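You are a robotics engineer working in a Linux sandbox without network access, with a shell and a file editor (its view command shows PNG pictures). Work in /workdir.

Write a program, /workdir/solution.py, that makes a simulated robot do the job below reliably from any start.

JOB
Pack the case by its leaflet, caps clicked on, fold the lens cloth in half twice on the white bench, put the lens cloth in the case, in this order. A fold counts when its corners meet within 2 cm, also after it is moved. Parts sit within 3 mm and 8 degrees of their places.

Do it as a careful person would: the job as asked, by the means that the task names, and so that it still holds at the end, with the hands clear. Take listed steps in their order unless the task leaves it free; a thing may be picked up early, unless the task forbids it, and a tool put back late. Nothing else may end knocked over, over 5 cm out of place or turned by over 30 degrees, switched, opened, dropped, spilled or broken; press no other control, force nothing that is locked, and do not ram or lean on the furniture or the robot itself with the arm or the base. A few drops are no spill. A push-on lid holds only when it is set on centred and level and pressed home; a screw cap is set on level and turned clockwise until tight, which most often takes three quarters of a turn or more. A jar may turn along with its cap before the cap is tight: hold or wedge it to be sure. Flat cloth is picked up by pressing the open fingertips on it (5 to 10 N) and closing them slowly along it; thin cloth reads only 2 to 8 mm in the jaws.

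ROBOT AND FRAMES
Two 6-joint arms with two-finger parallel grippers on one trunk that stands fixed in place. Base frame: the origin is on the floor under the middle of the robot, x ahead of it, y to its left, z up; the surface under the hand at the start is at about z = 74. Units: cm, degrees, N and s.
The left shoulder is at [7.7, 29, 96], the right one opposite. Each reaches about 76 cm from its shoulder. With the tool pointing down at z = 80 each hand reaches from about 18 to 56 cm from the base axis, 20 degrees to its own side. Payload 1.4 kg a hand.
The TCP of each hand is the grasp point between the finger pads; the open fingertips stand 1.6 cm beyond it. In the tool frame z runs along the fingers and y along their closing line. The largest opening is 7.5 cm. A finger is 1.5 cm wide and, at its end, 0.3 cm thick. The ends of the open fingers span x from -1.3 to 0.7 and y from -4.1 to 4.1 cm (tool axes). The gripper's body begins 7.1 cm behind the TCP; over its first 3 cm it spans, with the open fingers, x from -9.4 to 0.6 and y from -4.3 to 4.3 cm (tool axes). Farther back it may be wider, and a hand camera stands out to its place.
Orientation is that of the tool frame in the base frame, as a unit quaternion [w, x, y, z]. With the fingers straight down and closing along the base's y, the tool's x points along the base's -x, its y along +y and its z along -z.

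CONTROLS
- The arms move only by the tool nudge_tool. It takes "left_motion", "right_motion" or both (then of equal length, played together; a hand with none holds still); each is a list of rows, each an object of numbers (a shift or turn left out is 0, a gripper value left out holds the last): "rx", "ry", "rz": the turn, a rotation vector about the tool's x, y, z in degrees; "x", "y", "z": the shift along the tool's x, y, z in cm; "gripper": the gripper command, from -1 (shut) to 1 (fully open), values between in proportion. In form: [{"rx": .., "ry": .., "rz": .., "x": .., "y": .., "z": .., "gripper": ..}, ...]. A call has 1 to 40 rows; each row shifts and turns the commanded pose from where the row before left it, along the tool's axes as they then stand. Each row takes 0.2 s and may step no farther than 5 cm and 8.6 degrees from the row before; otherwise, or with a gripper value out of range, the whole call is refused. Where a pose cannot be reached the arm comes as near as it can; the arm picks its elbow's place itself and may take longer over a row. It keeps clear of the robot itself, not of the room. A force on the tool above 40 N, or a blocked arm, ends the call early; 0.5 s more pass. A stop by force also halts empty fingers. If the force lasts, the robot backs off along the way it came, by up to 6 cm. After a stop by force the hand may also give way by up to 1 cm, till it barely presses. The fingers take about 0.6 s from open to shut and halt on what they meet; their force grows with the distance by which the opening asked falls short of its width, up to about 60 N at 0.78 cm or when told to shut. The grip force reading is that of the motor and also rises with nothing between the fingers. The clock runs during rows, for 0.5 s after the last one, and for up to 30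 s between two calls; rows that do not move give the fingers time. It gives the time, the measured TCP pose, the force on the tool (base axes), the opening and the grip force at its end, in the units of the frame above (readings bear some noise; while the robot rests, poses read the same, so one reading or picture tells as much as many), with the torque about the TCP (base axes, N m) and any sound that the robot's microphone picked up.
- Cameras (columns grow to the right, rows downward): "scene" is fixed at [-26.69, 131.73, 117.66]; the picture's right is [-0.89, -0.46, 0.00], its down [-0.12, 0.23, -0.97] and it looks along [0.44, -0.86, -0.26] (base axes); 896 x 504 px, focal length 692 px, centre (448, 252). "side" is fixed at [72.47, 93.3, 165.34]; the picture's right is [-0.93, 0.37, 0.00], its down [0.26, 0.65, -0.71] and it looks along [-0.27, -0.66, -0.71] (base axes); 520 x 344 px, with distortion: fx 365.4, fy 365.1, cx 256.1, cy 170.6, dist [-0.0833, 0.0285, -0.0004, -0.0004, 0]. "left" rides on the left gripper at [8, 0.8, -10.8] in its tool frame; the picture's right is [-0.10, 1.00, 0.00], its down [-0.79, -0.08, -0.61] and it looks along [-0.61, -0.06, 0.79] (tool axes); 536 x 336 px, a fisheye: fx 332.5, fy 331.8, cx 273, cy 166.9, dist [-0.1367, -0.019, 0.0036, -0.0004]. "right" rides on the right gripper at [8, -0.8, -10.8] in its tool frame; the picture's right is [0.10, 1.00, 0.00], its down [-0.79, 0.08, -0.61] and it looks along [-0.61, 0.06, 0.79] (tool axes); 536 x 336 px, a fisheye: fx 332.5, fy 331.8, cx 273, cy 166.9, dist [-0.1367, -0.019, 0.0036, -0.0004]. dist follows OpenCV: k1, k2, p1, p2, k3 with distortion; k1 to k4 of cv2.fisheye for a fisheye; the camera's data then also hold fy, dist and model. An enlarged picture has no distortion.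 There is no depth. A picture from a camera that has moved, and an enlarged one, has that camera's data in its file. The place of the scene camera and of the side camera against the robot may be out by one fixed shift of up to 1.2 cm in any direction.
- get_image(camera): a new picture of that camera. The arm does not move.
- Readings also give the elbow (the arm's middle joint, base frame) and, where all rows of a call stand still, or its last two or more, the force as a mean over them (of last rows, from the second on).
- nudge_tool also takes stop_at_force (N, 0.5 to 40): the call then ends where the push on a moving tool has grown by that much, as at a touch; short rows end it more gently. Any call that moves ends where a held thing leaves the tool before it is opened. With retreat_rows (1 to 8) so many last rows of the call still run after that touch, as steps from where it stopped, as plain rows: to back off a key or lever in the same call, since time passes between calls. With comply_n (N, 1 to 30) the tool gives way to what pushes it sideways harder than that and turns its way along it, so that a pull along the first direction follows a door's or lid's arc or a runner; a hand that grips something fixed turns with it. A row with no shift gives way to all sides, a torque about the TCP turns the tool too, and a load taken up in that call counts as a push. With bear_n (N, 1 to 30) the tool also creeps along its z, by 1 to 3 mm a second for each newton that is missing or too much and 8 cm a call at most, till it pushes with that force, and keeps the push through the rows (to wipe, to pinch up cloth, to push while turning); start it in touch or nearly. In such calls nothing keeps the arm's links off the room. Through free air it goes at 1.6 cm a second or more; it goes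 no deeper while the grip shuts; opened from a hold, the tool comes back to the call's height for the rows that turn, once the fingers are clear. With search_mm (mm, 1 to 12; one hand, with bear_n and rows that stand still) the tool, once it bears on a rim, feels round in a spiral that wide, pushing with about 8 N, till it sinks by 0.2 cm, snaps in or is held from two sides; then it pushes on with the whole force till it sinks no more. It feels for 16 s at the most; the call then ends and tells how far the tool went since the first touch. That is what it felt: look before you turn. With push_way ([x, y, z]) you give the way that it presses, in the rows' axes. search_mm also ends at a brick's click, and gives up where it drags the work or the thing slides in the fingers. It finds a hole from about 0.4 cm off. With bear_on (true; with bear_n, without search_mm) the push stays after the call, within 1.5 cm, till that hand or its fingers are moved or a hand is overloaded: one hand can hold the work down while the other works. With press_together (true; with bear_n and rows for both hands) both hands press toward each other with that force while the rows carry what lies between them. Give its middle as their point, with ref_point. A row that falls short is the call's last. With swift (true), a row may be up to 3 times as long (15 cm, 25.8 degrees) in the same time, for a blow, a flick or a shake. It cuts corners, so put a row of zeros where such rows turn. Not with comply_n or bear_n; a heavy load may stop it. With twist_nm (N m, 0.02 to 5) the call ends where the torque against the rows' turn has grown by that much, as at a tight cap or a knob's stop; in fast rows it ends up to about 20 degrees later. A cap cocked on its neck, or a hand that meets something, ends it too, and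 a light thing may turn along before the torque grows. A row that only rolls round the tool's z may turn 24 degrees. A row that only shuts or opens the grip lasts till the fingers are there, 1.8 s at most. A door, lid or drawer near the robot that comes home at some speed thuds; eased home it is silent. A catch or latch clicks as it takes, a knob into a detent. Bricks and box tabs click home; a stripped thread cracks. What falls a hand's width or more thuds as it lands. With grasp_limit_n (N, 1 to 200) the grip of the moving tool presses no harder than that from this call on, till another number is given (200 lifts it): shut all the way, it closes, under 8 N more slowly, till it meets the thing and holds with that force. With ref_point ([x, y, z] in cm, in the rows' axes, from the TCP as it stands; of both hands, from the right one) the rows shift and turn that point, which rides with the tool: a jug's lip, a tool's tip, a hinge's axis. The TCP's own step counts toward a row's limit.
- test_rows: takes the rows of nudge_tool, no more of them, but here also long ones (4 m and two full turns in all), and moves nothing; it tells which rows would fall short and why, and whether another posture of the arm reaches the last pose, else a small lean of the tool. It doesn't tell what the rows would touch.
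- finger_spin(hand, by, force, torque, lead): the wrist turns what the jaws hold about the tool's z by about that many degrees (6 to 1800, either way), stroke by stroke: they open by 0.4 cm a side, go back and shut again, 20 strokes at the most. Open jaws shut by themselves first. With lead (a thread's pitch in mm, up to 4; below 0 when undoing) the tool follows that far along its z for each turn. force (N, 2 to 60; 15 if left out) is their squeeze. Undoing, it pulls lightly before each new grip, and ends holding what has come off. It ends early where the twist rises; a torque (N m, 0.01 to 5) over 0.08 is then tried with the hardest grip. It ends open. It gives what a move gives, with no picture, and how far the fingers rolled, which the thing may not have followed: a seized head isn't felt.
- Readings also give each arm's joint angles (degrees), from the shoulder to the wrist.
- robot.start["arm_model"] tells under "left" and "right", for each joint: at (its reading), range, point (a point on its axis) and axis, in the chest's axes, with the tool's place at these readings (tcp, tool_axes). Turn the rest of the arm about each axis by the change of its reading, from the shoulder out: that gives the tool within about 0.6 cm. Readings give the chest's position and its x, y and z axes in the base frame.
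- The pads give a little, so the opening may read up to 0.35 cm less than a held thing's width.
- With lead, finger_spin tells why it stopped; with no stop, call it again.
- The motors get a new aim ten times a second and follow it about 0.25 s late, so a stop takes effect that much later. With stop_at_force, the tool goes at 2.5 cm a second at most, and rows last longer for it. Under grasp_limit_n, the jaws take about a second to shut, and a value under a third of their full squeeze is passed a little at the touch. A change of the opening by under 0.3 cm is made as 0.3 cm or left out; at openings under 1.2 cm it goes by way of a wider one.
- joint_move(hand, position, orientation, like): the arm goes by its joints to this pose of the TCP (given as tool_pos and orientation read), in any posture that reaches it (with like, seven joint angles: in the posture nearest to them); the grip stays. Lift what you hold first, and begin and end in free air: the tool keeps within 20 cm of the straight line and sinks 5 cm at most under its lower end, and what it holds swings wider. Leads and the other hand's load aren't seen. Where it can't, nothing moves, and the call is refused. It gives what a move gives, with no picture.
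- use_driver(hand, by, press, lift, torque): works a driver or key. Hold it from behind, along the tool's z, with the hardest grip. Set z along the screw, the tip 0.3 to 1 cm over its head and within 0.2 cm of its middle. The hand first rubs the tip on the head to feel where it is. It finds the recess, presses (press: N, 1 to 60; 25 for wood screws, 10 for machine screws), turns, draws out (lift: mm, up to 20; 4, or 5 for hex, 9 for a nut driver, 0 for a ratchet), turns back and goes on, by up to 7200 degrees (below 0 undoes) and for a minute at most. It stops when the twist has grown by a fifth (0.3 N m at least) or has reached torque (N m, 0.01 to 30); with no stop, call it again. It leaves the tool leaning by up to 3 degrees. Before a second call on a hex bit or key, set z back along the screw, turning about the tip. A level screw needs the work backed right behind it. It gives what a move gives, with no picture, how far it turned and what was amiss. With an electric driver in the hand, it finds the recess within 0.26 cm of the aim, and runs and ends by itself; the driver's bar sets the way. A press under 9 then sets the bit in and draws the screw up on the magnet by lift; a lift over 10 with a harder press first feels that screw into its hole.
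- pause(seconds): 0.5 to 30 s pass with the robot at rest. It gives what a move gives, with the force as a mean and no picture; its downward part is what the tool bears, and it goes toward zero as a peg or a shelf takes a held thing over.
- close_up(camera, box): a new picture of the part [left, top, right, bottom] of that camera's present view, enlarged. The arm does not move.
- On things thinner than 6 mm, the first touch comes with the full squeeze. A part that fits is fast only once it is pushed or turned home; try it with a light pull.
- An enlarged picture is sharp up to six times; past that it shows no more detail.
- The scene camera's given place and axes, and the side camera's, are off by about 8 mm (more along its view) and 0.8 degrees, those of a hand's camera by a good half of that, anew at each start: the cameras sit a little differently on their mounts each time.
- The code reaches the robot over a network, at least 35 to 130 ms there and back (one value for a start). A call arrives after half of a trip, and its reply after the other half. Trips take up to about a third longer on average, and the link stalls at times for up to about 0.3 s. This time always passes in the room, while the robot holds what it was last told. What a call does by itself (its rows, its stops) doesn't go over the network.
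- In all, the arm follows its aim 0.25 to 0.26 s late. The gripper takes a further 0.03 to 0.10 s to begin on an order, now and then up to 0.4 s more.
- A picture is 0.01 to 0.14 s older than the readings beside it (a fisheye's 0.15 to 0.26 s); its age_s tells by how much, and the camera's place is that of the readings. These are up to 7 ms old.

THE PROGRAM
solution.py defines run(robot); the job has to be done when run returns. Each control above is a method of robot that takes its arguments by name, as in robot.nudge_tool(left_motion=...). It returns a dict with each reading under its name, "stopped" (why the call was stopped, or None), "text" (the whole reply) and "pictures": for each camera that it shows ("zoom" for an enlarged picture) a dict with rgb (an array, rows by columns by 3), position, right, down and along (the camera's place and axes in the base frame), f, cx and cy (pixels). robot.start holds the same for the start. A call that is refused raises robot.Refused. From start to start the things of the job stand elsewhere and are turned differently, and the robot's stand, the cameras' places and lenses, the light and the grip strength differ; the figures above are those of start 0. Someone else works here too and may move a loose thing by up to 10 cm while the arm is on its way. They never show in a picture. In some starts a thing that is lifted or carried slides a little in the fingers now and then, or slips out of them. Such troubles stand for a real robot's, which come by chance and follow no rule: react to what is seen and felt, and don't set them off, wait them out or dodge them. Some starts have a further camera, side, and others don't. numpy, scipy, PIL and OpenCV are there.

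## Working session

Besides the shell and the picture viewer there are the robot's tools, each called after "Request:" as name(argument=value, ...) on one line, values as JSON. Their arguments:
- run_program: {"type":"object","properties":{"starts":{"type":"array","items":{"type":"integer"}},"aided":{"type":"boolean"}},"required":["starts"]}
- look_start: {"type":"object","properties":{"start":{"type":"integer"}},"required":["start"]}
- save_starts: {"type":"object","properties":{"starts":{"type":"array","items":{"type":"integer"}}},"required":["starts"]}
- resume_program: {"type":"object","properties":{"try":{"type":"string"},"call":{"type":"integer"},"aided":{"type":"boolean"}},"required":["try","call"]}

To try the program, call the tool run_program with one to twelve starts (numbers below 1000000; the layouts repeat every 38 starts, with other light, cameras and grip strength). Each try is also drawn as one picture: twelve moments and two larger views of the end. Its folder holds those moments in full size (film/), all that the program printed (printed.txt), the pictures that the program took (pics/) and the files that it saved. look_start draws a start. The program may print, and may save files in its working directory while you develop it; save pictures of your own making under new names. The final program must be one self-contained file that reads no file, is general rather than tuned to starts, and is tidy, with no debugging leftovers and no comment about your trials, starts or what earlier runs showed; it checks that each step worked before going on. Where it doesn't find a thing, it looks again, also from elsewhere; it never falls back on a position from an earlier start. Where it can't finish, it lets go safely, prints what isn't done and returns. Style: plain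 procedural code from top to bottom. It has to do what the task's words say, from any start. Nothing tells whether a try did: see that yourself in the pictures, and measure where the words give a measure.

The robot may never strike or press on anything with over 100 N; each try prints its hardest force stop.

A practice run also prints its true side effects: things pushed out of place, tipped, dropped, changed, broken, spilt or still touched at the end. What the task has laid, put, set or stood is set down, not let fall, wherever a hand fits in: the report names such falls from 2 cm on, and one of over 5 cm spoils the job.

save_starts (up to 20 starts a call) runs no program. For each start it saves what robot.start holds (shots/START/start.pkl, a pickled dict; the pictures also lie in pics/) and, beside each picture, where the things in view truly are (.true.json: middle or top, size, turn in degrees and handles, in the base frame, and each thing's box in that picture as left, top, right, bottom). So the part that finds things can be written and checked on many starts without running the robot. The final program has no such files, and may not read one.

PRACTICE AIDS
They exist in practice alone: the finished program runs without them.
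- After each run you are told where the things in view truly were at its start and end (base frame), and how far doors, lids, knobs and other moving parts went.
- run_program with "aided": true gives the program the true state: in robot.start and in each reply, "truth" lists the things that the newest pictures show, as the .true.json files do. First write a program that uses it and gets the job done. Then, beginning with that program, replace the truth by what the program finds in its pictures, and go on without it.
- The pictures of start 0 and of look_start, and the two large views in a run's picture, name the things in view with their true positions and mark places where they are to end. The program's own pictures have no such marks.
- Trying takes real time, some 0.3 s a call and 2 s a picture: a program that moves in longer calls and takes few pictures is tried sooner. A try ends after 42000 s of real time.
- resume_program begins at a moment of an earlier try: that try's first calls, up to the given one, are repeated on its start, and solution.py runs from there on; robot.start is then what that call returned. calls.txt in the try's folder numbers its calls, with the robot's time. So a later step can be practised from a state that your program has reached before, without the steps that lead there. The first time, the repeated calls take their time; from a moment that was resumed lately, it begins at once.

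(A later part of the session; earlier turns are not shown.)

View /workdir/v/ends135.png

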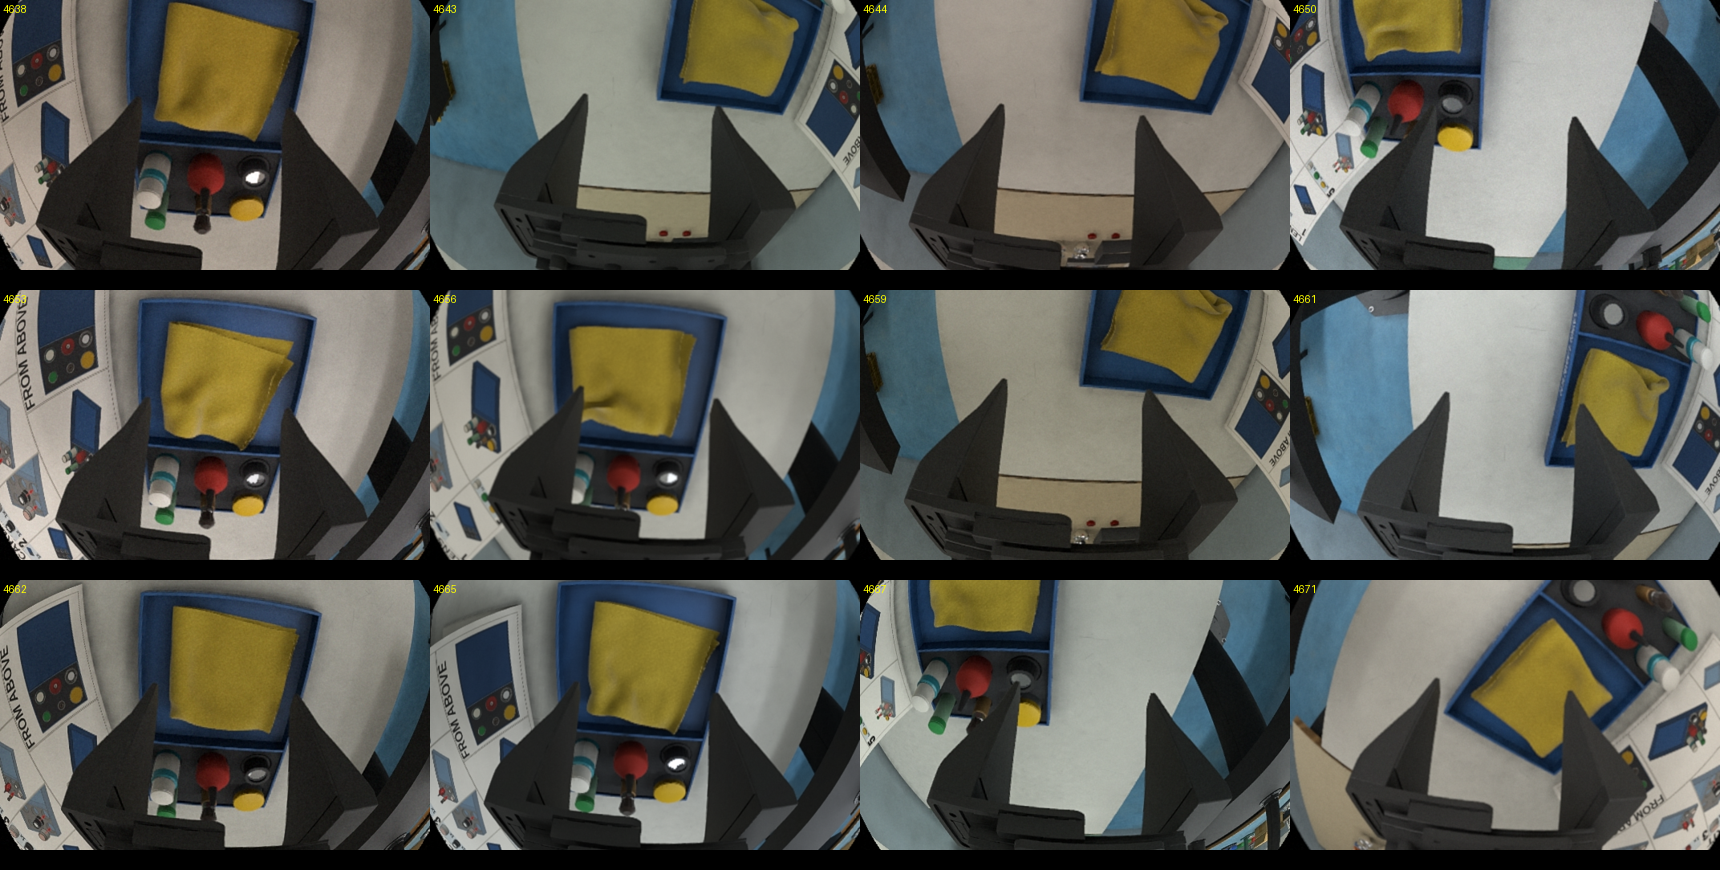

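View /workdir/v/a.png

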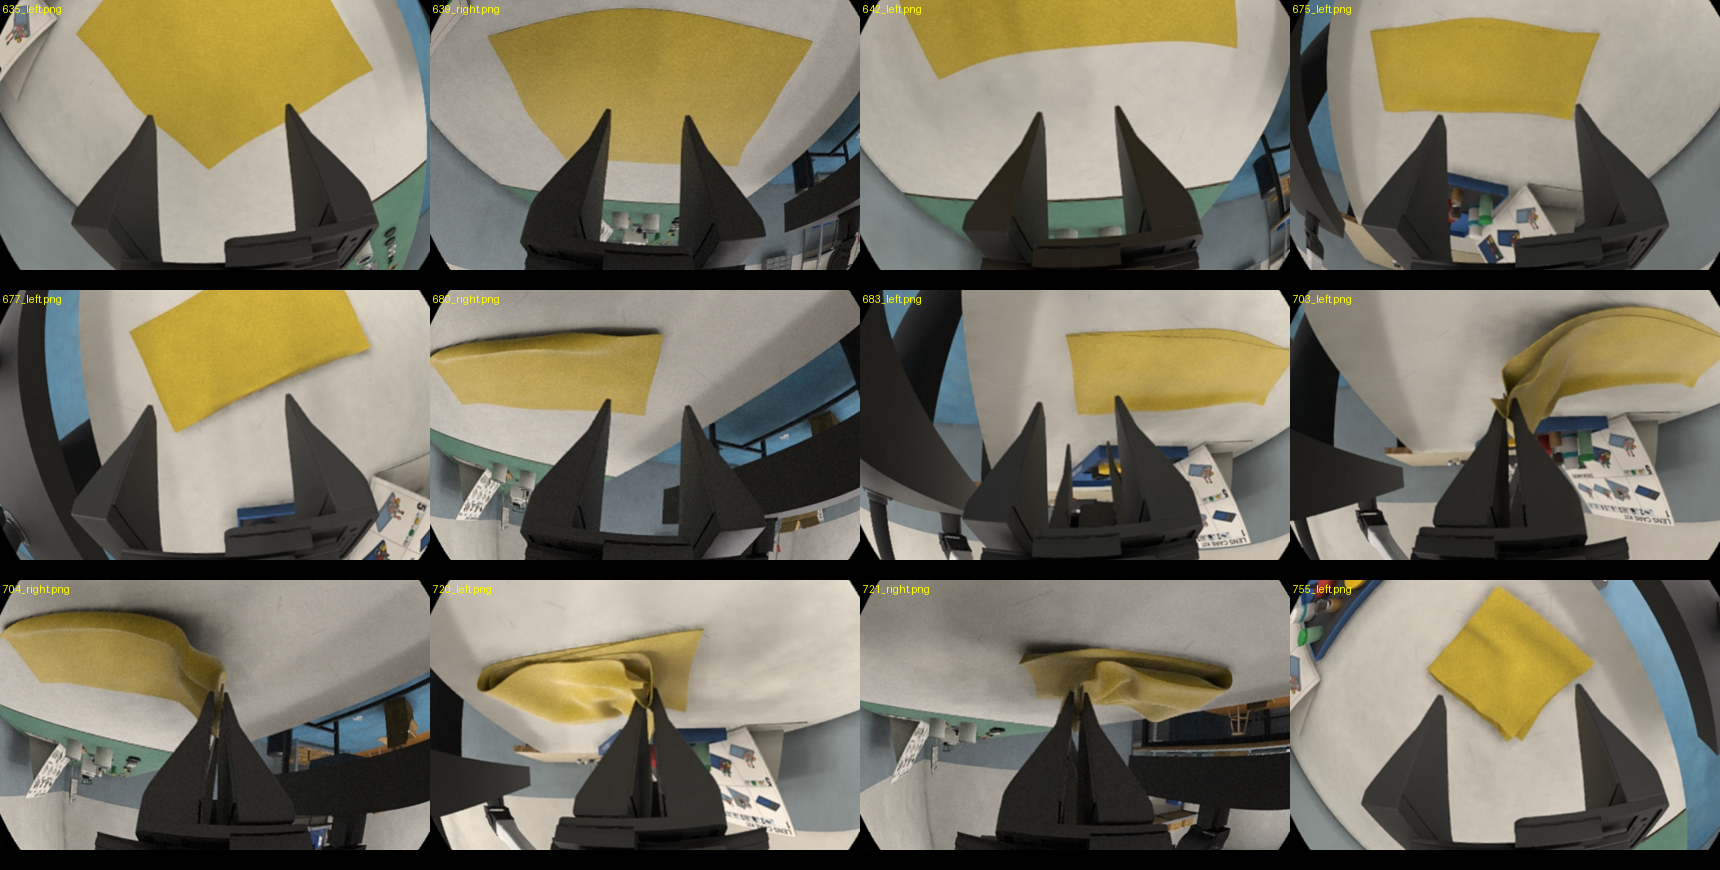

